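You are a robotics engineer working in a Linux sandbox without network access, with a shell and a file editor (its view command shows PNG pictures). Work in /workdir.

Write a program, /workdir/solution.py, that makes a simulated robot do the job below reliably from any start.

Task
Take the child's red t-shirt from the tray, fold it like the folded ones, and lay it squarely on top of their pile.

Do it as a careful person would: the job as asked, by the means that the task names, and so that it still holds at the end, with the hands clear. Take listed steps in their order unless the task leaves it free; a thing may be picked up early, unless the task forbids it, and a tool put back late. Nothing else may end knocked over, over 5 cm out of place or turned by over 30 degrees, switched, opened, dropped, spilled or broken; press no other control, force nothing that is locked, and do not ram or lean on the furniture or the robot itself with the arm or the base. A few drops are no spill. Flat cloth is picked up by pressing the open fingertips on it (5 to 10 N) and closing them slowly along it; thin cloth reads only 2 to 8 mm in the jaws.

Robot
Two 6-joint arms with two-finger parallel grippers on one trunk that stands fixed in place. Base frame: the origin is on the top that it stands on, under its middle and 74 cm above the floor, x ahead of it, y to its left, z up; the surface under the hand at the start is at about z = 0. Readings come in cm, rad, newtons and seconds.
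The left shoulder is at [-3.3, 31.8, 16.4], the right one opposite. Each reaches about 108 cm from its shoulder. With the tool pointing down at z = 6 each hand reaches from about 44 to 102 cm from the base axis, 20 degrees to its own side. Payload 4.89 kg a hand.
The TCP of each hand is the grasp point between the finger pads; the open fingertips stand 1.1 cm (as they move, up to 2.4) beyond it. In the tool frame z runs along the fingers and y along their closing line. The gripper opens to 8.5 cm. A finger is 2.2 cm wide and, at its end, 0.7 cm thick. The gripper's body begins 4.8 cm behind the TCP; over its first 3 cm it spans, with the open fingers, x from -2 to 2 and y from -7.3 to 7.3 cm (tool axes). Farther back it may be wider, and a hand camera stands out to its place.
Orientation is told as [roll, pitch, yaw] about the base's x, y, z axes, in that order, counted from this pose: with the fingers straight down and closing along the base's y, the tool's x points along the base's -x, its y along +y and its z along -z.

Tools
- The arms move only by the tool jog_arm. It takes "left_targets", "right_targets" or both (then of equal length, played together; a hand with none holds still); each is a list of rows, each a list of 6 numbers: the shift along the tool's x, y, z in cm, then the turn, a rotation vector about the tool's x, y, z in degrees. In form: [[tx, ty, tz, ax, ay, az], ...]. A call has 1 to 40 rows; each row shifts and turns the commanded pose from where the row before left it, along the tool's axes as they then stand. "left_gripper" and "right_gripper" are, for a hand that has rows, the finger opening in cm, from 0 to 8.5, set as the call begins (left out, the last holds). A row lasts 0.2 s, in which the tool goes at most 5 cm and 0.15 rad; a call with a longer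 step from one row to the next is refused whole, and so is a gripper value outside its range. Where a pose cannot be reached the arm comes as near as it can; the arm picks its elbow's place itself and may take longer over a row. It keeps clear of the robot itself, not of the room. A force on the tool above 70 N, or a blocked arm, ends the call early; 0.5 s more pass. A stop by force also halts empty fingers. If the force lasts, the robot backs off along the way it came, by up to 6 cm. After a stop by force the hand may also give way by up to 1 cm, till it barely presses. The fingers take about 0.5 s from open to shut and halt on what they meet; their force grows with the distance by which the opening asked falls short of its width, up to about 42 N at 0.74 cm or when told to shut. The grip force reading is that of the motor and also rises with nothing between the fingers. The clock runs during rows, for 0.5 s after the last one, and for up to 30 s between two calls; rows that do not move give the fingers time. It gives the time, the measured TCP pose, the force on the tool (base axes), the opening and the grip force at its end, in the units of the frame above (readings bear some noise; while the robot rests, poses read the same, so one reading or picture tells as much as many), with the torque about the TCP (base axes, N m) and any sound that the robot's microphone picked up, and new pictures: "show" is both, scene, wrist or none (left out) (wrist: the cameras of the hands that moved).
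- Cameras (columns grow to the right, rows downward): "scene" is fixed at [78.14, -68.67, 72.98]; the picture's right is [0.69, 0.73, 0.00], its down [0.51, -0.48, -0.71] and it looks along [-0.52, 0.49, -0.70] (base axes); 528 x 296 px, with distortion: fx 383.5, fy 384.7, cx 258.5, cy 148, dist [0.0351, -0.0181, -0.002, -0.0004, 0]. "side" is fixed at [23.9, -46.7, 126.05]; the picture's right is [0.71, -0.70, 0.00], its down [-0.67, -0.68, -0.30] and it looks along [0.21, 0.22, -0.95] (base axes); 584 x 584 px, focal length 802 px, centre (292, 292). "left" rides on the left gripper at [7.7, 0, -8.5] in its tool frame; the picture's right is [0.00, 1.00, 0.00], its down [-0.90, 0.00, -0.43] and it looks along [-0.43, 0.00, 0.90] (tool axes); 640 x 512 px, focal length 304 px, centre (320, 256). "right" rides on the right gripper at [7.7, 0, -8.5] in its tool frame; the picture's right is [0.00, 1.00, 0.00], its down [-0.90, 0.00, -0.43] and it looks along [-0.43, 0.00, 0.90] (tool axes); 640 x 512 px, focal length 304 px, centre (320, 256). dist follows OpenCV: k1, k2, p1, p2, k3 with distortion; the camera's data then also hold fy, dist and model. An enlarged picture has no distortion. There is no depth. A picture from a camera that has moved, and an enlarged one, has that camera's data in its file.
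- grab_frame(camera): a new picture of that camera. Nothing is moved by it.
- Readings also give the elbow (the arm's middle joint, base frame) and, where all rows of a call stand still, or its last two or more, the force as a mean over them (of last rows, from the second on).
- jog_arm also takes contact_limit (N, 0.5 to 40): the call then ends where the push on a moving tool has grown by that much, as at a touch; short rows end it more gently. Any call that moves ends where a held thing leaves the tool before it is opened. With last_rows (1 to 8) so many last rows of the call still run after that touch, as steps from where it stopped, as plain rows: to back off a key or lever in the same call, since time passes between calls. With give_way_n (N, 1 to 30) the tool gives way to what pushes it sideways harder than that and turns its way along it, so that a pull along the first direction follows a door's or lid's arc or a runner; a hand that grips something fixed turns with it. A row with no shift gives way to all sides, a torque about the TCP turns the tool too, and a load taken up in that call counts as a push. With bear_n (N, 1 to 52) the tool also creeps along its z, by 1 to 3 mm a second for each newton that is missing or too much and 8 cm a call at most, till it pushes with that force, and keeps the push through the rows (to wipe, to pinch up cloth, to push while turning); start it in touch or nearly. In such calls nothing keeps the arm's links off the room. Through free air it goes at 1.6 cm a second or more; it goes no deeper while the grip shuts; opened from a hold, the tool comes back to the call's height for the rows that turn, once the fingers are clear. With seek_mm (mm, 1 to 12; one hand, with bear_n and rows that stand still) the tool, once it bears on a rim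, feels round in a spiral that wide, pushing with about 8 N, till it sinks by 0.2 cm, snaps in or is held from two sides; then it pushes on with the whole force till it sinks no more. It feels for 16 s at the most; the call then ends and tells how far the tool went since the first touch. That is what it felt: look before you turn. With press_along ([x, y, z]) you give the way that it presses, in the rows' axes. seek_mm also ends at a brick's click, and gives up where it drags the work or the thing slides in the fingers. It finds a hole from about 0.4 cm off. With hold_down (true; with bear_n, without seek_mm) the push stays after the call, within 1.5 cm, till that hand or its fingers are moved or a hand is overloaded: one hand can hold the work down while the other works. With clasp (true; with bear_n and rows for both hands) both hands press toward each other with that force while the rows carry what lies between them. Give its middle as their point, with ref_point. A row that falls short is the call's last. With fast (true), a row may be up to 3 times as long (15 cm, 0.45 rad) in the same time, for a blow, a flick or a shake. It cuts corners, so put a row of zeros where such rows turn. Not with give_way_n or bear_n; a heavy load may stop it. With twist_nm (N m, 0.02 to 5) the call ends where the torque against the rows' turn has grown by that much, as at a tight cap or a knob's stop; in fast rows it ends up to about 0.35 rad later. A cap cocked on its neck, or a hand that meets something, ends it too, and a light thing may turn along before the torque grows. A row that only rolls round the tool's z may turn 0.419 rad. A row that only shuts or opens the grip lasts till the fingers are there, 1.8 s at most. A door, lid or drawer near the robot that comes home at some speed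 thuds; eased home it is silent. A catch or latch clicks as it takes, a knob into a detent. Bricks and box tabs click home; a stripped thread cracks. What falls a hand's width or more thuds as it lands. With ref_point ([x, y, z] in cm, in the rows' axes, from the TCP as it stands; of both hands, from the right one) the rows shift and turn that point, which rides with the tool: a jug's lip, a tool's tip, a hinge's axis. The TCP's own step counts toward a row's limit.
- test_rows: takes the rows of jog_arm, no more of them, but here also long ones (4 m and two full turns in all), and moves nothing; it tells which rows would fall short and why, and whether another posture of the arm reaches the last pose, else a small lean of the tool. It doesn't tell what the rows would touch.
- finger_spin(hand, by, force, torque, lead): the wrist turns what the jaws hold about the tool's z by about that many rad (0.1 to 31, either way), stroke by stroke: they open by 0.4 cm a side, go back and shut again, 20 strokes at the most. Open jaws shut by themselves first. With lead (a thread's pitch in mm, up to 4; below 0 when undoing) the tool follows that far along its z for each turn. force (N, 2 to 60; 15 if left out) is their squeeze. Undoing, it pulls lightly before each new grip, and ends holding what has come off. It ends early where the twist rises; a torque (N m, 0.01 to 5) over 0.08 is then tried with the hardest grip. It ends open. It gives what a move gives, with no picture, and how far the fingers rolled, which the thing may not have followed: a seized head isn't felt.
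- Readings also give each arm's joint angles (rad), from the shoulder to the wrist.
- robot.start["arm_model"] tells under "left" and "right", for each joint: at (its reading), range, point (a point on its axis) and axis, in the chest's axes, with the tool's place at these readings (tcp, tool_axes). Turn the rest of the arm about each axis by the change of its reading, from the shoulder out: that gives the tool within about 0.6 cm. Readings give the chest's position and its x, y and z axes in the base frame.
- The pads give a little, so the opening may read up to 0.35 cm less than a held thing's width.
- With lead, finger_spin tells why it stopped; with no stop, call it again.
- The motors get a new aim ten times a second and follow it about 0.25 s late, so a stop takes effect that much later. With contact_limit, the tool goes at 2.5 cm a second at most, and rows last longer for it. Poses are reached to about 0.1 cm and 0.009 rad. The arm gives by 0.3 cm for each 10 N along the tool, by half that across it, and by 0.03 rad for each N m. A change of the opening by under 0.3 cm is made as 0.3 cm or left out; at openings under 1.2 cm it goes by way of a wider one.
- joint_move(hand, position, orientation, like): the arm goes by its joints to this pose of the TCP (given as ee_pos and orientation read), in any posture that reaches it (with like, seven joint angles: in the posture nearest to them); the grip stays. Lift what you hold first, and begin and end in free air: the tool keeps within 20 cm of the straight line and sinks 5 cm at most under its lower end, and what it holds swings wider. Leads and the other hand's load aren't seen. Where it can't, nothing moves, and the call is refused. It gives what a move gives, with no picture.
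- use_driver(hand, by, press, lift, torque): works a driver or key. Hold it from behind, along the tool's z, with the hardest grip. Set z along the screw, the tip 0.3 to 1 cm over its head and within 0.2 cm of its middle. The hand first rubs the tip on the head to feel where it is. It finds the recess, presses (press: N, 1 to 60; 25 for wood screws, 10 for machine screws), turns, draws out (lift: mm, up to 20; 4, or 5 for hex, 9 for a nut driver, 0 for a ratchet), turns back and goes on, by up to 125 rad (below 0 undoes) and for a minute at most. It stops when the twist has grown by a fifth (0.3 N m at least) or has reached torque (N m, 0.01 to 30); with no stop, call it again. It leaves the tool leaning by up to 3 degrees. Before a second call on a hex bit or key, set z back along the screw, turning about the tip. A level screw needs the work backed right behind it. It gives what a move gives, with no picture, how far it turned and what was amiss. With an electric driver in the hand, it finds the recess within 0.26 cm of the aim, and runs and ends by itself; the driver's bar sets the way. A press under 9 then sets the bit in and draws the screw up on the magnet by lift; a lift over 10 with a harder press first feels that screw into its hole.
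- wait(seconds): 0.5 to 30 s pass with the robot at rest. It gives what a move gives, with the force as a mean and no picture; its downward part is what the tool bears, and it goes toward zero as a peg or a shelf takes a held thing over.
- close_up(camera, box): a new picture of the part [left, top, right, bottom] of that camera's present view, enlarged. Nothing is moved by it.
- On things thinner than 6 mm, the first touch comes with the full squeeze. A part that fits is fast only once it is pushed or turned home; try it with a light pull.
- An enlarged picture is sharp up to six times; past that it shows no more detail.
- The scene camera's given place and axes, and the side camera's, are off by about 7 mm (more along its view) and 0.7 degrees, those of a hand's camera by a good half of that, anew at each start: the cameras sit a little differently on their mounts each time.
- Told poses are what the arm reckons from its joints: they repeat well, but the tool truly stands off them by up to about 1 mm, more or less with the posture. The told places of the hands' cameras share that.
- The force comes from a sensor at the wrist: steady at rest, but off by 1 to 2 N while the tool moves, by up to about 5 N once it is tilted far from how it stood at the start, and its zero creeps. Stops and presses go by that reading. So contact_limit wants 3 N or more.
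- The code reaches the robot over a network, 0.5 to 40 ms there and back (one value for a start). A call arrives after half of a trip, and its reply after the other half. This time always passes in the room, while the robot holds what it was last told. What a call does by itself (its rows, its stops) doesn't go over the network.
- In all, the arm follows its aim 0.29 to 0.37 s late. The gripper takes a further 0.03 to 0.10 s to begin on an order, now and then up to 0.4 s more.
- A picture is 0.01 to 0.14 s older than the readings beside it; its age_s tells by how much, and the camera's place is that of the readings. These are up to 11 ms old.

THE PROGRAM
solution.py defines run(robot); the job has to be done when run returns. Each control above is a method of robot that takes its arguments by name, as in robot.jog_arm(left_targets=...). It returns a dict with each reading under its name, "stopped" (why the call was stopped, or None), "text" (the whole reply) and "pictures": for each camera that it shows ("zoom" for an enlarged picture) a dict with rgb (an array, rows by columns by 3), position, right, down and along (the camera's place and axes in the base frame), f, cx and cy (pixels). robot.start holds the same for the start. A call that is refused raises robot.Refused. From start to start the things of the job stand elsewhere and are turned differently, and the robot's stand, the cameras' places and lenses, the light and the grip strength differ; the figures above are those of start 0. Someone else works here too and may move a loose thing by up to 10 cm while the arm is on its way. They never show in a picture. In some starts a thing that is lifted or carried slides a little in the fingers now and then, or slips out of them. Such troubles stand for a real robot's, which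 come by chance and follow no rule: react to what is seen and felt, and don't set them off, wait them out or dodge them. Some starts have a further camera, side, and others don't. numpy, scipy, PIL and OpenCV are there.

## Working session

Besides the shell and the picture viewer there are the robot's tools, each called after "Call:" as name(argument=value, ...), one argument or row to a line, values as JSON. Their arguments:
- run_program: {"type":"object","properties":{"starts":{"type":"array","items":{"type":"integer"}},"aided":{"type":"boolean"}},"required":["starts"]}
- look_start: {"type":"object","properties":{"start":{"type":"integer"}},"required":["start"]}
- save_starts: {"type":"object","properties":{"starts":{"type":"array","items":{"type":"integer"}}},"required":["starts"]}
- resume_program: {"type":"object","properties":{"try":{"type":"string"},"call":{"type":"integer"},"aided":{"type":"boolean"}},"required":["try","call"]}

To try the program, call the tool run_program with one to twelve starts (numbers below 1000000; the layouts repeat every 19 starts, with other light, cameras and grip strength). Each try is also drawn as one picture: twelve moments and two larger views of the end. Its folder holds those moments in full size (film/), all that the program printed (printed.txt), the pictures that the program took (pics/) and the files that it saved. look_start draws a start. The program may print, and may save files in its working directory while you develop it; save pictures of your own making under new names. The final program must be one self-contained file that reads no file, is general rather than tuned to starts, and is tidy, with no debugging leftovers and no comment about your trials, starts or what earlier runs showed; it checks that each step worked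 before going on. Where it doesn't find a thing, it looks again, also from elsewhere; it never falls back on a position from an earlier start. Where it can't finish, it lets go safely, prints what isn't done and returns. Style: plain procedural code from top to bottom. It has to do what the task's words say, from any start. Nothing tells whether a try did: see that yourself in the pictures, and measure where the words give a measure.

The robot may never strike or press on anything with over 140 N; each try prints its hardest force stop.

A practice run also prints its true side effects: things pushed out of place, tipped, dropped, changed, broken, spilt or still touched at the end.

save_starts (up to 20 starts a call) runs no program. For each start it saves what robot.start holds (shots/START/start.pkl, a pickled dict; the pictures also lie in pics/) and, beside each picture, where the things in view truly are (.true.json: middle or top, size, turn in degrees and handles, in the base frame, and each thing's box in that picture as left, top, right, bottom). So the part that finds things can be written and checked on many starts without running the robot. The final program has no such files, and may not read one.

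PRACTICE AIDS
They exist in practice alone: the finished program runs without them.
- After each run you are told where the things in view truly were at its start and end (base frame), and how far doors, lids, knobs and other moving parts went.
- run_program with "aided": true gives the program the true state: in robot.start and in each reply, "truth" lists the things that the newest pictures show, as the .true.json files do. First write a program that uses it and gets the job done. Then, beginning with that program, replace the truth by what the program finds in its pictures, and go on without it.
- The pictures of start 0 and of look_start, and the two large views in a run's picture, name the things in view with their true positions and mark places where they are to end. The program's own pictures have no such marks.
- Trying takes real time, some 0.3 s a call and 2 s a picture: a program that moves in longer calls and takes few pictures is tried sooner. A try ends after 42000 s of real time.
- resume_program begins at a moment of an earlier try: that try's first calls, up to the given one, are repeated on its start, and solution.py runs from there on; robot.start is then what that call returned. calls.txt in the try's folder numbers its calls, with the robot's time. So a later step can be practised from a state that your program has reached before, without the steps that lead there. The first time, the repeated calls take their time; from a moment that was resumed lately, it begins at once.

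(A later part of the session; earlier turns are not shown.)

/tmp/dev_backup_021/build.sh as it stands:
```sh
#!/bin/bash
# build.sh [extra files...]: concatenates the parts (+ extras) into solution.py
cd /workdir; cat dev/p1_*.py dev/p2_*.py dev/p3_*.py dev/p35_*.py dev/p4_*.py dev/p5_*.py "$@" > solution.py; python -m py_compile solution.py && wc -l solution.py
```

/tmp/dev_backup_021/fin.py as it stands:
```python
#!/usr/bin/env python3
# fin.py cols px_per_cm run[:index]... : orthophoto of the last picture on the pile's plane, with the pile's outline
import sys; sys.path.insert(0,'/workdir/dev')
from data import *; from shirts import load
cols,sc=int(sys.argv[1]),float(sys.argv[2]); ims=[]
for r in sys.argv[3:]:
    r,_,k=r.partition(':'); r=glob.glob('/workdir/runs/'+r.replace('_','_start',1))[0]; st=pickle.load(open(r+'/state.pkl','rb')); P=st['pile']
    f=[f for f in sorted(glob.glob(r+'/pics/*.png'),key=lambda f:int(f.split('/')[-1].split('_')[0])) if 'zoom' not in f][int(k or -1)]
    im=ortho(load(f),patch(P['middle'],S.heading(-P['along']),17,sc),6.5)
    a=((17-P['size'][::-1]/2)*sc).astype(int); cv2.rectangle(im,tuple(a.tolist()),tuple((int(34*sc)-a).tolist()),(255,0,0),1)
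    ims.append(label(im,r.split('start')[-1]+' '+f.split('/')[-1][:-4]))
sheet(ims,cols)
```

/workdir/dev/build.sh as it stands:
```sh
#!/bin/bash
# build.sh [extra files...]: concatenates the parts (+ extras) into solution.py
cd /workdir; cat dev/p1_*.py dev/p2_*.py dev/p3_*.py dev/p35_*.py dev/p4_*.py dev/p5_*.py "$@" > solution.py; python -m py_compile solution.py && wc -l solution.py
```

```bash
cd /workdir; (OMP_NUM_THREADS=1 nohup python -u dev/t/t6.py 18 > /tmp/t6_18.txt 2>&1 &) ; (OMP_NUM_THREADS=1 nohup python -u dev/t/t6.py 2 > /tmp/t6_2.txt 2>&1 &); cat dev/p1_arms.py
```

```text
"""Take the red t-shirt from its tray, fold it and lay it on the pile of folded ones.

Both hands shake the shirt out by its sleeves and lay it flat on its face by its hem. One hand folds
the sides in; both fold the collar over to the hem, and carry the bundle to the pile by its fold.
Where they cannot both reach the pile, its board is slid out for that and back again. All places
come from the hands' cameras. Lengths are in cm; angles are in rad unless they are called degrees.
"""
import contextlib
import functools
import itertools

import cv2
import numpy as np
from scipy import ndimage
from scipy.spatial import cKDTree
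from scipy.spatial.transform import Rotation

HANDS = ("left", "right")
OTHER = {"left": "right", "right": "left"}
UP = np.array([0.0, 0.0, 1.0])

# The robot: two mirrored six-joint arms and the camera mast between them.
MIRROR = {"left": -1, "right": 1}
SHOULDER = {"left": np.array([6.0, 42.0, 16.4]), "right": np.array([6.0, -42.0, 16.4])}
BASE_LINE = 3.0
UPPER_ARM, FOREARM, WRIST_OFFSET, WRIST, TOOL = 42.5, 39.2, 13.35, 10.0, 24.2
JOINT_LOW = np.array([-2.967, -1.658, 0.035, -1.152, 0.3, -3.054])
JOINT_HIGH = np.array([2.967, 1.955, 2.862, 4.765, 2.84, 3.054])
MAST = (np.array([[0.3, 0.0, 8.0], [0.0, 0.0, 0.0]]), np.array([[-17.0, 0.0, 82.0], [0.0, 0.0, 5.0]]),
        np.array([1.8, 5.4]))
LINK_RADII = np.array([7.6, 6.0, 5.0, 6.1, 4.3, 4.6, 4.1, 4.0, 1.9, 2.5, 1.4])
KEEP_OFF = 2.6
TOOL_DOWN = np.diag([-1.0, 1.0, -1.0])
FINGERTIP, FINGER_WIDTH = 2.4, 2.2
CAMERA_PLACE = np.array([7.7, 0.0, -8.5])
CAMERA_AXES = np.array([[0.0, 1.0, 0.0], [-0.903, 0.0, -0.429], [-0.429, 0.0, 0.903]])
FOCAL, PICTURE_MIDDLE = 303.8, np.array([320.0, 256.0])
WIDE_OPEN = 8.5
TUCKED = np.array([0.0, -0.62, 2.0, 1.38, np.pi / 2, 0.0])
PARKED = np.array([-1.9, -0.3, 1.85, 1.55, np.pi / 2, 0.0])

# The things: the heights of the tray's rim and of the pile, how far the pile's board stands out under it,
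# the hue from which on cloth counts as red, and about how long and wide a shirt is, flat and folded.
TRAY_RIM, PILE_HEIGHT, BOARD_MARGIN = 3.0, 5.0, 3.6
BOARD, BOARD_HEIGHT, BOARD_INSET, BOARD_PRESS = np.array([28.0, 24.0]), 0.8, 0.9, 15
RIM = np.array([place for place in itertools.product(np.linspace(-0.5, 0.5, 9), repeat=2) if 0.5 in np.abs(place)])
RED = 0.22
BODY, FOLDED, TOLERANCE = np.array([44.0, 32.0]), np.array([23.0, 18.5]), 2.5

# Planning: the step between tool orientations, the grid of the reach maps and the heights of a pinch.
NOTCH = np.radians(15)
REACH_HALF, REACH_CELL, REACH_LEVELS = 102, 3.0, np.linspace(0.5, 45.5, 4)
APPROACH = (16.0, 12.0, 8.0, 4.0, 0.4)
PINCH = len(APPROACH) - 1
DEAD_END, MOST_SETBACKS = 400, 12

# The way of the fingertips that lay the hanging bundle on the pile (along, height).
LAY = np.array([(-22, 31), (-20.5, 27), (-17, 23.5), (-13.5, 20), (-10, 16.5), (-6.5, 13), (-3, 9.5), (0, 6.5)])
CARRY_INSET, CARRY_LEAD = 1.5, 2.5

# The ways of laying the shirt down with two hands, in a frame at the end of the stroke: the corners of the
# stroke (along, height), one side of the outlines that the body and the sleeves come to lie on, and the
# places that both hands, or one of them, must be able to pinch afterwards.
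STROKES = {
    "sleeves": {"way": [(-30, 42), (-30, 31.5)], "span": 42, "choices": 24, "both": [(-24.5, 14)], "either": [],
                "body": [(1, 0), (1, 16), (-28, 16), (-28, 0)], "sleeves": [(0, 22), (-5, 20)]},
    "hem": {"way": [(-44.5, 44), (-37.5, 38)], "span": 29, "choices": 12, "both": [(-39, 7.5), (2, 7.5)], "either": [(0, 15), (-30, 18), (-15, 0)],
            "body": [(2.5, 0), (2.5, 16), (-37, 16), (-42, 6), (-42, 0)], "sleeves": [(-25, 20), (-29, 22), (-33, 21)]},
    "relay": {"way": [(-12, 42), (-12, 31.5)], "span": 42, "choices": 40, "both": [(0, -21)], "either": [],
              "body": [(3, 0), (3, 16), (-14, 16), (-14, 0)], "sleeves": []},
}

# What is known at the moment: the robot, its last readings and what it has seen.
world = {}


class Setback(Exception):
    """A step did not work out."""


# ---------------------------------------------------------------- geometry

def unit(vector):
    return vector / np.linalg.norm(vector, axis=-1, keepdims=True)


def length(vector):
    return np.linalg.norm(vector, axis=-1)


def dot(a, b):
    return np.einsum("...i,...i->...", a, b)


def wrap(angle):
    return (angle + np.pi) % (2 * np.pi) - np.pi


def heading(vector):
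    return np.arctan2(vector[..., 1], vector[..., 0])


def direction(angle):
    return np.stack([np.cos(angle), np.sin(angle)], -1)


def leftward(vector):
    return np.stack([-vector[..., 1], vector[..., 0]], -1)


def raised(xy, z):
    xy = np.asarray(xy, float)
    return np.concatenate([xy, np.broadcast_to(np.asarray(z, float)[..., None], xy.shape[:-1] + (1,))], -1)


def subdivide(rows, counts):
    """The rows, with the step to each next one cut into so many equal parts."""
    parts = [np.linspace(a, b, int(n) + 1)[1:] for a, b, n in zip(rows, rows[1:], counts)]
    return np.concatenate([np.asarray(rows)[:1]] + parts)


def pick(capsules, index):
    starts, ends, radii = capsules
    return starts[..., index, :], ends[..., index, :], radii[index]


def gap(first, second):
    """The least distance between two sets of capsules (starts, ends, radii)."""
    u, v = (first[1] - first[0])[..., :, None, :], (second[1] - second[0])[..., None, :, :]
    w = first[0][..., :, None, :] - second[0][..., None, :, :]
    uu, vv, uv, uw, vw = dot(u, u), dot(v, v), dot(u, v), dot(u, w), dot(v, w)
    s = np.clip((uv * vw - vv * uw) / np.maximum(uu * vv - uv * uv, 1e-9), 0, 1)
    t = np.clip((uv * s + vw) / vv, 0, 1)
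    s = np.clip((uv * t - uw) / uu, 0, 1)
    squared = dot(w, w) + s * (s * uu + 2 * uw) + t * (t * vv - 2 * vw) - 2 * s * t * uv
    return (np.sqrt(np.maximum(squared, 0)) - first[2][:, None] - second[2]).min((-1, -2))


# ---------------------------------------------------------------- the arms

def arm_plane(hand, pan):
    """The level directions along the arm and toward the side on which its wrist is set off."""
    out = raised(direction(MIRROR[hand] * pan), 0)
    return out, MIRROR[hand] * np.cross(UP, out)


def skeleton(hand, q):
    """The elbow, the wrist's points, the TCP, the tool's axes and the arm's side at joint angles q."""
    out, side = arm_plane(hand, q[..., 0])
    lift, bend, pitch, swing, spin = (q[..., i, None] for i in range(1, 6))
    elbow = SHOULDER[hand] + UPPER_ARM * (np.sin(lift) * out + np.cos(lift) * UP)
    wrist = elbow + FOREARM * (np.sin(lift + bend) * out + np.cos(lift + bend) * UP)
    droop = lift + bend - pitch
    link = np.cos(droop) * out - np.sin(droop) * UP
    z = np.cos(swing) * side - np.sin(swing) * (np.cos(droop) * UP + np.sin(droop) * out)
    x = -np.cos(spin) * link - MIRROR[hand] * np.sin(spin) * np.cross(z, link)
    knee = wrist + WRIST_OFFSET * side
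    root = knee + WRIST * link
    return elbow, wrist, knee, root, root + TOOL * z, np.stack([x, np.cross(z, x), z], -1), side


def tool_pose(hand, q):
    return skeleton(hand, q)[4:6]


def joints_for(hand, tcp, axes):
    """The joint angles for a pose of the tool; NaN where it is out of reach."""
    x, z = axes[..., 0], axes[..., 2]
    root = tcp - TOOL * z - SHOULDER[hand]
    with np.errstate(invalid="ignore", divide="ignore"):
        pan = wrap(MIRROR[hand] * heading(root) - np.arcsin(WRIST_OFFSET / length(root[..., :2])))
        out, side = arm_plane(hand, pan)
        droop = np.arctan2(-dot(z, out), -z[..., 2])
        link = np.cos(droop)[..., None] * out - np.sin(droop)[..., None] * UP
        reach, rise = dot(root - WRIST * link, out), (root - WRIST * link)[..., 2]
        bend = np.arccos((reach ** 2 + rise ** 2 - UPPER_ARM ** 2 - FOREARM ** 2) / (2 * UPPER_ARM * FOREARM))
        lift = np.arctan2(reach, rise) - np.arctan2(FOREARM * np.sin(bend), UPPER_ARM + FOREARM * np.cos(bend))
        spin = MIRROR[hand] * np.arctan2(-dot(np.cross(z, link), x), -dot(link, x))
        pitch = wrap(lift + bend - droop - 1.8) + 1.8
        return np.stack([pan, lift, bend, pitch, np.arccos(dot(z, side)), spin], -1)


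def links(hand, q):
    """The arm as capsules: foot, shoulder, upper arm, elbow, forearm, wrist (3), camera, knuckles, tips."""
    elbow, wrist, knee, root, tcp, axes, side = skeleton(hand, q)
    x, y, z = np.moveaxis(axes, -1, 0)
    shoulder = np.broadcast_to(SHOULDER[hand], tcp.shape)
    ends = [(shoulder * [1, 1, 0], shoulder + UP), (shoulder, shoulder + 14.1 * side),
            (shoulder + 13.9 * side, elbow + 13.9 * side), (elbow + 15.7 * side, elbow - side),
            (elbow + 0.7 * side, wrist + 0.7 * side), (wrist - 1.6 * side, knee),
            (knee + 0.24 * (knee - root), root), (root - 2.1 * z, tcp - 9 * z),
            (tcp - 12 * z + 4 * x, tcp - 10.5 * z + 8.2 * x),
            (tcp - 6 * z - 5 * y, tcp - 6 * z + 5 * y), (tcp - 4.2 * y, tcp + 4.2 * y)]
    return np.stack([a for a, _ in ends], -2), np.stack([b for _, b in ends], -2), LINK_RADII


def clearance(hand, q, other_q=None):
    """How far the arm is from its limits, the table, the robot's body and the other arm."""
    arm = links(hand, q)
    moving, wrist = pick(arm, slice(2, None)), pick(arm, slice(5, None))
    lowest = np.minimum(arm[0], arm[1])[..., 2] - LINK_RADII
    room = [gap(wrist, pick(arm, slice(0, 3))) - world["keep_off"], gap(moving, MAST) - world["keep_off"],
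            lowest[..., 2:9].min(-1) - 5.5, lowest[..., 9] - 1,
            40 * (np.minimum(q - JOINT_LOW, JOINT_HIGH - q).min(-1) - 0.02), 20 * (q[..., 2] - 0.22)]
    if other_q is not None:
        room.append(gap(moving, links(OTHER[hand], other_q)) - world["keep_off"])
    return np.nan_to_num(np.min(room, 0), nan=-99)


def crowding(room):
    """What it costs to have so little clearance."""
    return 0.5 * np.clip(3 - room, 0, None) ** 2 + 100 * (room < 0)


def leaning(closing, side, ahead, twist):
    """Tool axes for jaws that close along a heading, leant across and along that line, then twisted."""
    angles = np.stack(np.broadcast_arrays(side, ahead, closing + twist - np.pi / 2), -1)
    turn = Rotation.from_euler("yxz", angles.reshape(-1, 3)).as_matrix()
    return turn.reshape(angles.shape[:-1] + (3, 3)) @ TOOL_DOWN


def pose(hand):
    reading = world["reading"]
    turn = Rotation.from_euler("xyz", reading[hand + "_orientation"]).as_matrix()
    return np.array(reading[hand + "_ee_pos"], float), turn @ TOOL_DOWN


def joints(hand):
    return np.delete(world["reading"][hand + "_joint angles"], 2)


def jog(rows, grip=None, **options):
    """One call of jog_arm with rows for each hand that is named."""
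    for hand, targets in rows.items():
        options[hand + "_targets"] = np.asarray(targets, float).tolist()
        if grip is not None:
            options[hand + "_gripper"] = float(grip)
    world["reading"] = world["robot"].jog_arm(**options)
    return world["reading"]["stopped"]


def stay(hands, rows, grip=None, **options):
    return jog({hand: np.zeros((rows, 6)) for hand in hands}, grip, **options)


def follow(paths, step=4.5, grip=None, **options):
    """Move the hands together through their lists of poses."""
    paths = {hand: [pose(hand)] + list(path) for hand, path in paths.items()}
    rows = {hand: [] for hand in paths}
    for leg in range(len(next(iter(paths.values()))) - 1):
        moves = {}
        for hand, path in paths.items():
            (start, axes), (end, end_axes) = path[leg:leg + 2]
            moves[hand] = end - start, axes, Rotation.from_matrix(axes.T @ end_axes).as_rotvec()
        count = int(max(max(length(shift) / step, length(turn) / 0.145) for shift, _, turn in moves.values())) + 1
        for (hand, (shift, axes, turn)), k in itertools.product(moves.items(), range(count)):
            axes = axes @ Rotation.from_rotvec(turn * k / count).as_matrix()
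            rows[hand].append(np.r_[axes.T @ shift, np.degrees(turn)] / count)
    for first in range(0, len(next(iter(rows.values()))), 40):
        stopped = jog({hand: part[first:first + 40] for hand, part in rows.items()}, grip, **options)
        if stopped or "out of reach" in world["reading"]["text"]:
            break
    for hand, path in paths.items():
        if length(pose(hand)[0] - path[-1][0]) > 1.5 and not (stopped and "contact_limit" in options):
            raise Setback(f"the {hand} hand did not get where it was to go ({stopped or 'out of reach'})")


def poses(ways, part=slice(None)):
    """The lists of poses for this part of the hands' ways, which are given in joint angles."""
    return {hand: list(zip(*tool_pose(hand, way[part]))) for hand, way in ways.items()}


def free_route(hand, start, goal, other):
    """Joint angles along a clear way past the other arm, direct or by way of the tucked arm; else None."""
    if np.abs(goal - start).max() < 0.01:
        return np.array([start])
    floor = min(tool_pose(hand, np.array([start, goal]))[0][:, 2].min() - 1.5, 20)
    needed = min(clearance(hand, start, other) - 0.2, max(clearance(hand, goal, other), 0) - 0.2, 1.5)
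    if clearance(hand, goal, other) < needed:
        return None
    tucked = np.array([TUCKED + q * [1, 0, 0, 0, 0, 1] for q in (start, goal)])
    shares, best = np.linspace(0, 1, 6), None
    ways = [[start, start + a * (tucked[0] - start), goal + b * (tucked[1] - goal), goal]
            for a, b in itertools.product(shares, shares)]
    random = np.random.default_rng(0)
    detours = [[start, *(tucked + random.uniform(0, 0.9, (2, 1)) ** 2 * ([start, goal] - tucked) + shift), goal]
               for shift in random.normal(size=(200, 2, 6)) * [0.4, 0.15, 0.2, 0.3, 0.3, 0.4]]
    for batch in (ways, detours):
        for way in map(np.array, batch):
            steps = np.abs(np.diff(way, axis=0)).max(1)
            if best is None or steps.sum() < best[0]:
                route = subdivide(way, np.ceil(steps / 0.05))
                if clearance(hand, route, other).min() >= needed and tool_pose(hand, route)[0][:, 2].min() >= floor:
                    best = steps.sum(), route
        if best:
            return best[1]
    return None


def even_rows(hand, route):
    """The route thinned out to poses that are one full row apart."""
    fine = subdivide(route, np.full(len(route) - 1, 4))
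    tcp, axes = tool_pose(hand, fine)
    turns = Rotation.from_matrix(np.swapaxes(axes[:-1], 1, 2) @ axes[1:]).magnitude()
    effort = np.r_[0, np.cumsum(np.maximum(length(np.diff(tcp, axis=0)) / 4.3, turns / 0.138) + 1e-6)]
    marks = np.linspace(0, effort[-1], int(effort[-1]) + 2)[1:]
    return np.stack([np.interp(marks, effort, angle) for angle in fine.T], -1)


def travel(goals):
    """Take both empty hands to their joint angles, one by one. One arm may first have to wait aside."""
    now = {hand: joints(hand) for hand in HANDS}
    asides = [goals] + [dict.fromkeys(HANDS, TUCKED + [pan, 0, 0, 0, 0, 0]) for pan in (-1.9, -1.0, -2.6, 0.0)]
    for aside, (first, second) in itertools.product(asides, itertools.permutations(HANDS)):
        legs = [(first, now[first], aside[first], now[second]), (second, now[second], goals[second], aside[first]),
                (first, aside[first], goals[first], goals[second])]
        routes = list(itertools.takewhile(lambda route: route is not None, itertools.starmap(free_route, legs)))
        if len(routes) == len(legs):
            for (hand, *_), route in zip(legs, routes):
                if len(route) > 1:
                    follow(poses({hand: even_rows(hand, route)}), grip=WIDE_OPEN)
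            return
    raise Setback("the arms have no clear way")
```

```bash
cd /workdir; cat dev/p2_look.py dev/p35_shirt.py dev/x_log.py; sleep 420; cat /tmp/t6_18.txt /tmp/t6_2.txt; ps aux | grep t6 | head
```

```text
# ---------------------------------------------------------------- looking

def camera_pose(tcp, axes):
    return tcp + axes @ CAMERA_PLACE, CAMERA_AXES @ np.swapaxes(axes, -1, -2)


def to_pixels(eye, axes, points, focal=FOCAL, middle=PICTURE_MIDDLE):
    local = (points - eye[..., None, :]) @ np.swapaxes(axes, -1, -2)
    return focal * local[..., :2] / np.maximum(local[..., 2:], 1e-3) + middle


def in_sight(hand, q, other_q, points):
    """Which of the points the hand's camera sees, past its fingers, the arms and the mast."""
    eye, axes = camera_pose(*tool_pose(hand, q))
    column, row = np.moveaxis(to_pixels(eye, axes, points), -1, 0)
    aside = np.abs(column - PICTURE_MIDDLE[0])
    seen = (aside < 315) & (row > 4) & ((row < 296) | (aside < 80) & (row < 440))
    rays = (*np.broadcast_arrays(eye[..., None, None, :], points[:, None, :]), np.zeros(1))
    for starts, ends, radii in (pick(links(hand, q), slice(0, 6)), links(OTHER[hand], other_q), MAST):
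        seen &= gap(rays, (starts[..., None, :, :], ends[..., None, :, :], radii)) > 0
    return seen


def shown(view, places, z=0.0):
    return in_sight(view["hand"], view["q"], view["other_q"], raised(places, z))


def sample(view, layer, places, z=0.0):
    """The values of one of the view's layers at these places."""
    pixels = to_pixels(view["eye"], view["axes"], raised(places, z), *view["lens"])
    return ndimage.map_coordinates(view[layer], np.moveaxis(pixels[..., ::-1], -1, 0), order=1, mode="nearest")


def take_picture(hand, close_up_of=None):
    """A picture with its camera's place. Its layers for red and for yellow are near 0 on wood or white."""
    if close_up_of is None:
        picture = world["robot"].grab_frame(camera=hand)["pictures"][hand]
    else:
        middle = to_pixels(*camera_pose(*pose(hand)), close_up_of[None])[0].clip(80, 2 * PICTURE_MIDDLE - 81)
        box = np.r_[middle - 80, middle + 80].astype(int).tolist()
        picture = world["robot"].close_up(camera=hand, box=box)["pictures"]["zoom"]
    axes = np.array([picture["right"], picture["down"], picture["along"]], float)
    red, green, blue = np.moveaxis(cv2.GaussianBlur(picture["rgb"].astype("f4"), (0, 0), 0.8) + 4, -1, 0)
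    hue, light = np.log(red * blue / green ** 2), np.log(red * green * blue) / 3
    return {"red": hue, "yellow": -hue * np.exp(light) / 160, "warmth": np.log(red / blue), "brown": red - blue,
            "light": light, "eye": picture["position"] + world["offsets"][hand] @ axes, "axes": axes,
            "lens": (picture["f"], np.array([picture["cx"], picture["cy"]])),
            "hand": hand, "q": joints(hand), "other_q": joints(OTHER[hand])}


def calibrate(hand):
    """Note how far the hand's camera sits off its told place, from two pictures that are half a turn apart."""
    eye = np.array([32.0, -8.0 * MIRROR[hand], 52.0])
    axes = leaning(np.arange(16) * np.pi / 8, np.arcsin(-CAMERA_AXES[2, 0]), 0, 0)
    q = joints_for(hand, eye - axes @ CAMERA_PLACE, axes).reshape(2, 8, 6)
    cost = np.nan_to_num(crowding(clearance(hand, q, PARKED)) + np.abs(q[..., 5]), nan=999).sum(0)
    views = []
    for goal in q[:, cost.argmin()]:
        travel({hand: goal, OTHER[hand]: PARKED})
        views.append(take_picture(hand))
    lights = [sample(view, "light", square(eye[:2], 16, 0.2)) for view in views]
    details = [ndimage.gaussian_filter(light, 1) - ndimage.gaussian_filter(light, 6) for light in lights]
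    fits = cv2.matchTemplate(details[1], details[0][20:-20, 20:-20], cv2.TM_CCOEFF_NORMED)
    shift = 0.2 * (np.array(np.unravel_index(fits.argmax(), fits.shape)) - 20)
    print("   calibrate", hand, (shift / 2).round(2), fits.max().round(2))  # DEV
    if fits.max() > 0.25:
        world["offsets"][hand] = views[0]["axes"] @ raised(shift / 2, 0)


def viewpoint(places, avoid):
    """The hand and both arms' joint angles for a view of these places from well above, and not from those to avoid."""
    middle = (places.min(0) + places.max(0)) / 2
    offsets = [radius * direction(angle) for radius in (9, 18, 30, 45) for angle in np.arange(8) * np.pi / 4]
    eyes = np.array([raised(middle + offset, z) for offset in [0] + offsets for z in (46, 54, 62)])
    aims = unit(raised(middle, 0) - eyes)
    slants = Rotation.from_rotvec(np.cross(-UP, aims) / np.sinc(np.arccos(-aims[:, 2:]) / np.pi)).as_matrix()
    rolls = leaning(np.arange(16) * np.pi / 8, 0.2, 0, 0)
    axes = (slants[:, None] @ rolls).reshape(-1, 3, 3)
    eyes = eyes.repeat(len(rolls), 0)
    slant_cost = 14 * (length(eyes[:, :2] - middle) / eyes[:, 2]) ** 2 + 0.03 * eyes[:, 2]
    slant_cost += sum(20 * (length(eyes - eye) < 14) for eye in avoid)
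    choices = []
    for hand in HANDS:
        q = joints_for(hand, eyes - axes @ CAMERA_PLACE, axes)
        for other_q in (joints(OTHER[hand]), PARKED):
            cost = slant_cost + crowding(clearance(hand, q, other_q)) + 0.8 * np.abs(q - joints(hand)).max(1)
            cost += 0.8 * np.abs(other_q - joints(OTHER[hand])).max()
            fit = np.flatnonzero(cost < 100)
            cost = cost[fit] + 60 * (~in_sight(hand, q[fit], other_q, raised(places, 0))).mean(1)
            choices += [(cost[k], hand, q[fit[k]], other_q) for k in np.argsort(cost)[:1]]
    if not choices:
        raise Setback("no camera can be brought to look")
    _, hand, q, other_q = min(choices, key=lambda choice: choice[0])
    return hand, {hand: q, OTHER[hand]: other_q}


def disc(middle, radius):
    """Some places that stand for a round patch."""
    return middle + np.concatenate([share * radius * direction(np.arange(count) * 2 * np.pi / count)
                                    for share, count in ((0, 1), (0.55, 7), (1, 16))])


# ---------------------------------------------------------------- finding the shirt

def find_shirt(view, z):
    """The shirt's cells, its outline and which of the outline is in sight; None if it is not there."""
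    seed = find_patch([view], "red", z)
    if seed is None:
        return None
    places = square(seed, 48, 0.25)
    red, light = sample(view, "red", places, z) > RED, sample(view, "light", places, z)
    depth = depth_in(world["table"], places)
    red &= (depth > 0) | (depth > -5) & (light > np.median(light[red & (depth > 0)]) - 0.5)
    labels, _ = ndimage.label(ndimage.binary_opening(red, iterations=2))
    mask = ndimage.binary_fill_holes(labels == 1 + np.bincount(labels.ravel(), minlength=2)[1:].argmax())
    if not mask.any():
        return None
    cells, outline = places[mask], places[mask & ~ndimage.binary_erosion(mask)]
    clear = shown(view, outline + unit(outline - cells.mean(0)), z)
    return {"cells": cells, "outline": outline, "clear": clear, "places": places, "mask": mask, "z": z,
            "area": mask.sum() * 0.25 ** 2, "hand": view["hand"]}


def shirt_box(shirt):
    """The rectangle that the shirt fills best."""
    return fit_box(shirt["places"][::2, ::2], 2.0 * shirt["mask"][::2, ::2] - 1, shirt["cells"].mean(0), 0.5)


def extreme(places, toward):
    return places[(places @ toward).argmax()]


def tip_of(shirt, toward, radius=2.5):
    """The middle of the cloth that lies farthest out in a direction."""
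    reach = shirt["cells"] @ toward
    end = extreme(shirt["cells"], toward)
    return shirt["cells"][(reach > reach.max() - radius) & (length(shirt["cells"] - end) < 3 * radius)].mean(0)


def far_ends(shirt, across=None):
    """The shirt's two ends in about this direction, or else in that of its greatest length."""
    if across is None:
        directions = direction(np.radians(np.arange(180)))
        across = directions[np.ptp(shirt["outline"] @ directions.T, axis=0).argmax()]
    for _ in range(3):
        ends = np.array([tip_of(shirt, across), tip_of(shirt, -across)])
        across = unit(ends[0] - ends[1])
    return ends


def hem_corners(shirt, down):
    """Places just inside the two corners that lie in this direction, the left one first."""
    return np.array([extreme(shirt["outline"], down + 0.6 * out) - 1.8 * down - 1.2 * out
                     for out in (leftward(down), -leftward(down))])


def find_body(shirt):
    """The frame of a shirt that is spread out, from its collar toward its hem; None if it is not spread out."""
    box = shirt_box(shirt)
    box = turned(box, box["axes"][box["size"].argmax()])
    if np.abs(box["size"] - BODY + (2.5, 0)).max() > 6:
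        return None
    v, u = to_frame(box, shirt["cells"]).T
    box = turned(box, -box["along"] * np.sign(v[np.abs(u) > box["size"][1] / 2].sum() or 1))
    v = to_frame(box, shirt["outline"])[:, 0]
    return frame(from_frame(box, (v.min(), 0)), box["along"], (np.ptp(v), box["size"][1]))


def centred(shirt, body):
    """The frame of the body, set on the line from the middle of the collar to the middle of the hem."""
    v = to_frame(body, shirt["cells"])[:, 0]
    collar, hem = shirt["cells"][v < 4].mean(0), shirt["cells"][v > body["size"][0] - 8].mean(0)
    return frame(collar - to_frame(body, collar)[0] * unit(hem - collar), hem - collar, body["size"])


def bundle_box(shirt, along):
    """The box of the folded shirt, which points about this way from its collar to its fold."""
    box = turned(shirt_box(shirt), along)
    collar, fold = to_frame(box, shirt["outline"])[:, 0].min(), box["size"][0] / 2
    print("   box", round(fold - collar, 1), box["size"][1], widths(box, shirt))  # DEV
    return frame(from_frame(box, ((collar + fold) / 2, 0)), box["along"], (fold - collar, box["size"][1]))


def side_grip(outline, side, part):
    """The place just inside a sleeve's end or a corner of the hem, in the frame of the body."""
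    outline = outline[side * outline[:, 1] > 0]
    if part == "hem":
        v = extreme(outline, (1, side))[0] - 2.5
        return np.array([v, outline[np.abs(outline[:, 0] - v) < 0.5, 1].mean() - 0.9 * side])
    outline = outline[outline[:, 0] < 21]
    end = extreme(outline, (0, side))
    return end + 1.8 * unit(outline[length(outline - end) < 4.5].mean(0) - end)


def lies_flat(shirt, body, slack):
    """Whether the body has its full size and its corners, and both sleeves show, give or take the slack."""
    v, u = to_frame(body, shirt["outline"]).T
    out = np.abs(u) - body["size"][1] / 2
    sleeves = [out[(side * u > 0) & (v < 20)].max(initial=0) for side in (1, -1)]
    corners = [(out + v - body["size"][0])[side * u > 0].max() for side in (1, -1)]
    print("   flat?", body["size"].round(1), np.round(sleeves, 1), np.round(corners, 1), np.abs(out[(v > 22) & (v < body["size"][0] - 5)]).max().round(1), shirt["area"])  # DEV
    return (np.all(np.abs(body["size"] - BODY) < 2.5 + slack) and min(sleeves) > 2 - slack and min(corners) > -3.8 - 2 * slack
            and np.abs(out[(v > 22) & (v < body["size"][0] - 5)]).max() < 2 + slack)


def shows_front(shirt, body):
    """Whether the deep neckline of the shirt's front is to be seen below the collar."""
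    view = take_picture(shirt["hand"], raised(from_frame(body, (7, 0)), 0.5))
    grid = square(np.array([7.0, 0.0]), 7, 0.2)
    lines = seams(view, from_frame(body, grid + 0.1 * grid[..., 1:] ** 2 * (-1, 0)), 0.5)[:, 20:-20].mean(1)
    v = grid[:, 0, 0]
    print("   neck", (1000 * lines[::2]).astype(int).tolist())  # DEV
    return lines[(v > 6) & (v < 9)].max() > 1.6 * lines[v > 9.5].max()


def track(body, known, outline):
    """The frame, moved so that the known places in it lie on the outline again."""
    tree = cKDTree(outline)
    for _ in range(40):
        placed = from_frame(body, known)
        distances, nearest = tree.query(placed)
        good = distances <= np.percentile(distances, 85)
        old, new = placed[good], outline[nearest[good]]
        turn = np.angle(np.vdot((old - old.mean(0)) @ (1, 1j), (new - new.mean(0)) @ (1, 1j)))
        middle = from_frame(frame(new.mean(0), direction(turn)), body["middle"] - old.mean(0))
        body = frame(middle, direction(heading(body["along"]) + turn), body["size"])
    return body


def widths(F, shirt):
    q = to_frame(F, shirt["outline"]); lo, hi = q[:, 0].min(), q[:, 0].max(); o = []
    for v in lo + (hi - lo) * np.array([.1, .25, .4, .55, .7, .85, .95]):
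        k = abs(q[:, 0] - v) < .4
        if k.any(): o.append('%.1f/%.1f' % (q[k, 1].min(), q[k, 1].max()))
    return ' '.join(o) + ' v %.1f %.1f' % (lo, hi)


def dev_start(robot):
    import builtins, time, pickle
    log = open('log.txt', 'w', buffering=1); t0 = time.time()
    def say(*a):
        builtins.print('%5.1f %4d' % (world.get("reading", {}).get("time_s", 0), time.time() - t0), *a, file=log)
        if not str(a[0]).startswith((' ', 'pass', 'fold', 'carry')): builtins.print(*a)
    G = globals(); G['print'] = say
    real_take, real_jog, views = take_picture, jog, []
    def take(*a):
        v = real_take(*a); views.append({k: v[k] for k in ('eye', 'axes', 'lens', 'hand', 'q', 'other_q')})
        pickle.dump(dict(views=views, **{k: world.get(k) for k in ('table', 'tray', 'pile')}), open('state.pkl', 'wb'))
        return v
    def jog2(rows, grip=None, **o):
        s = real_jog(rows, grip, **o)
        if s and 'contact_limit' not in o: say('   STOP', s)
        return s
    G['take_picture'], G['jog'] = take, jog2
18 | relay -1 [38. -6.] -80 |  162.1; | sleeves -1 [ 20. -44.] -165 |  159.3; | hem 1 [ 36. -42.] -60 |  1.1  3.6  3.8 36.1  9.9 80.9; |  149.7; | 310 | direct inf | goal (32,3) 74 carry 51
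2 | relay -1 [-32.  14.] -100 |  111.4; | sleeves -1 [-52.  32.] 145 |  99.0; | hem 1 [-22.   2.] -45 |  1.1  1.1  7.8 13.1 24.  37.2; |  85.5; | 158 | direct inf | goal (-48,28) 136 carry 21
agent     7365  0.0  0.0   4320  2644 ?        S    03:35   0:00 grep t6
```

```bash
cd /workdir; dev/build.sh dev/x_log.py; cp solution.py dev/old/v036.py
```

```text
1635 solution.py
```

Call:
run_program(
  starts=[570,574,588,578,584,572],
)

```text
start 570: the program ran to its end; ended at 297 s after 129 calls; force stops 0; side effects: none; picture: runs/036_start570/film.png
truly, at the start (base frame, cm): small red t-shirt middle [54.9, -38.4, 3.9], its own corners (two of the hem, then the upper outer ends) [[59.6, -38.5, 0.7], [55.6, -37.2, 0.5], [51.5, -30.5, 0.5], [55.4, -48.7, 0.5]], the middle of its top edge [49.5, -38.9, 1.1], 20% lying open; wash tray middle [54.5, -38.9, 1.6], turned 81.0 degrees
truly, at the end (base frame, cm): small red t-shirt middle [55.0, 36.2, 6.4], its own corners (two of the hem, then the upper outer ends) [[47.9, 33.9, 6.9], [48.6, 39.1, 5.7], [54.3, 36.9, 5.4], [51.8, 34.8, 6.4]], the middle of its top edge [43.7, 38.6, 5.1], 28% lying open; folded t-shirt middle [53.0, 36.0, 3.9], turned 82.0 degrees; folded t-shirt middle [53.3, 37.5, 1.8], turned 80.0 degrees; linen board middle [53.2, 36.5, 0.4], turned 81.0 degrees

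start 574: the program ran to its end; ended at 300 s after 127 calls; force stops 0; side effects: none; picture: runs/036_start574/film.png
truly, at the start (base frame, cm): small red t-shirt middle [57.6, -49.3, 3.9], its own corners (two of the hem, then the upper outer ends) [[62.1, -48.1, 0.7], [57.9, -48.1, 0.5], [52.0, -42.9, 0.5], [61.1, -59.1, 0.5]], the middle of its top edge [52.5, -51.5, 1.1], 20% lying open; folded t-shirt middle [51.8, 15.5, 3.9], turned 112.0 degrees; folded t-shirt middle [51.6, 16.3, 1.8], turned 110.0 degrees; linen board middle [51.8, 16.0, 0.4], turned 111.0 degrees; wash tray middle [57.3, -50.0, 1.6], turned 98.0 degrees
truly, at the end (base frame, cm): small red t-shirt middle [52.5, 16.1, 6.3], its own corners (two of the hem, then the upper outer ends) [[45.5, 7.8, 5.6], [45.4, 14.5, 6.1], [49.1, 20.0, 6.7], [51.0, 15.9, 6.9]], the middle of its top edge [42.9, 10.8, 5.1], 27% lying open; folded t-shirt middle [51.9, 15.5, 3.9], turned 112.0 degrees; folded t-shirt middle [51.6, 16.3, 1.8], turned 110.0 degrees; linen board middle [51.8, 16.0, 0.4], turned 111.0 degrees

start 588: the program ran to its end; ended at 487 s after 188 calls; force stops 0; side effects: none; picture: runs/036_start588/film.png
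truly, at the start (base frame, cm): small red t-shirt middle [59.2, -20.6, 3.9], its own corners (two of the hem, then the upper outer ends) [[62.9, -17.8, 0.7], [59.1, -19.3, 0.5], [51.6, -16.7, 0.5], [66.1, -28.4, 0.5]], the middle of its top edge [55.3, -24.5, 1.1], 20% lying open
truly, at the end (base frame, cm): small red t-shirt middle [18.5, 20.0, 6.5], its own corners (two of the hem, then the upper outer ends) [[16.2, 10.5, 5.4], [13.5, 16.8, 6.6], [13.3, 21.7, 6.7], [22.6, 13.9, 5.8]], the middle of its top edge [11.6, 12.4, 5.1], 26% lying open; folded t-shirt middle [16.9, 19.0, 3.9], turned 137.0 degrees; folded t-shirt middle [16.3, 19.6, 1.8], turned 134.0 degrees; linen board middle [16.6, 19.4, 0.4], turned 135.0 degrees
Trying again, because the right hand did not get where it was to go (out of reach).
Trying again, because neither hand has a way for the next fold.

start 578: the program ran to its end; ended at 378 s after 155 calls; force stops 0; side effects: none; picture: runs/036_start578/film.png
truly, at the start (base frame, cm): small red t-shirt middle [68.3, -27.9, 3.9], its own corners (two of the hem, then the upper outer ends) [[71.6, -24.6, 0.7], [67.9, -26.6, 0.5], [60.2, -24.9, 0.5], [76.1, -34.8, 0.5]], the middle of its top edge [64.9, -32.2, 1.1], 20% lying open
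truly, at the end (base frame, cm): small red t-shirt middle [18.5, 17.5, 6.4], its own corners (two of the hem, then the upper outer ends) [[19.3, 10.8, 6.1], [14.0, 13.4, 6.3], [11.2, 16.8, 6.5], [24.1, 15.9, 6.7]], the middle of its top edge [14.3, 6.3, 5.1], 29% lying open; folded t-shirt middle [17.8, 15.2, 3.9], turned 157.0 degrees; folded t-shirt middle [17.1, 15.6, 1.8], turned 155.0 degrees; linen board middle [17.4, 15.5, 0.4], turned 156.0 degrees

start 584: the program ran to its end; ended at 547 s after 206 calls; force stops 0; side effects: none; picture: runs/036_start584/film.png
truly, at the start (base frame, cm): small red t-shirt middle [28.4, 0.5, 3.9], its own corners (two of the hem, then the upper outer ends) [[30.2, 4.7, 0.7], [27.6, 1.5, 0.5], [19.8, 0.1, 0.5], [38.2, -2.9, 0.5]], the middle of its top edge [27.0, -4.9, 1.1], 21% lying open; wash tray middle [28.8, -0.2, 1.6], turned 150.0 degrees
truly, at the end (base frame, cm): small red t-shirt middle [-19.7, 50.3, 6.3], its own corners (two of the hem, then the upper outer ends) [[-19.1, 43.0, 5.4], [-24.5, 45.2, 5.5], [-26.4, 49.4, 6.4], [-15.0, 45.0, 6.9]], the middle of its top edge [-25.3, 39.8, 5.1], 29% lying open; folded t-shirt middle [-20.5, 48.5, 3.9], turned 153.0 degrees; folded t-shirt middle [-20.9, 48.6, 1.8], turned 150.0 degrees; linen board middle [-20.9, 48.8, 0.4], turned 151.0 degrees

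start 572: the program ran to its end; ended at 578 s after 216 calls; force stops 0; side effects: none; picture: runs/036_start572/film.png
truly, at the start (base frame, cm): small red t-shirt middle [35.9, -2.0, 3.9], its own corners (two of the hem, then the upper outer ends) [[39.2, 1.2, 0.7], [35.5, -0.7, 0.5], [27.9, 1.0, 0.5], [43.6, -9.0, 0.5]], the middle of its top edge [32.4, -6.4, 1.1], 21% lying open; wash tray middle [36.0, -2.8, 1.6], turned 127.0 degrees
truly, at the end (base frame, cm): small red t-shirt middle [-17.4, 50.4, 6.4], its own corners (two of the hem, then the upper outer ends) [[-20.5, 42.1, 5.7], [-25.0, 47.3, 6.8], [-22.3, 52.0, 6.5], [-9.9, 46.8, 6.0]], the middle of its top edge [-25.8, 43.3, 5.1], 27% lying open; folded t-shirt middle [-18.1, 49.6, 3.9], turned 136.0 degrees; folded t-shirt middle [-18.7, 50.3, 1.8], turned 133.0 degrees; linen board middle [-18.4, 50.1, 0.4], turned 135.0 degrees
```

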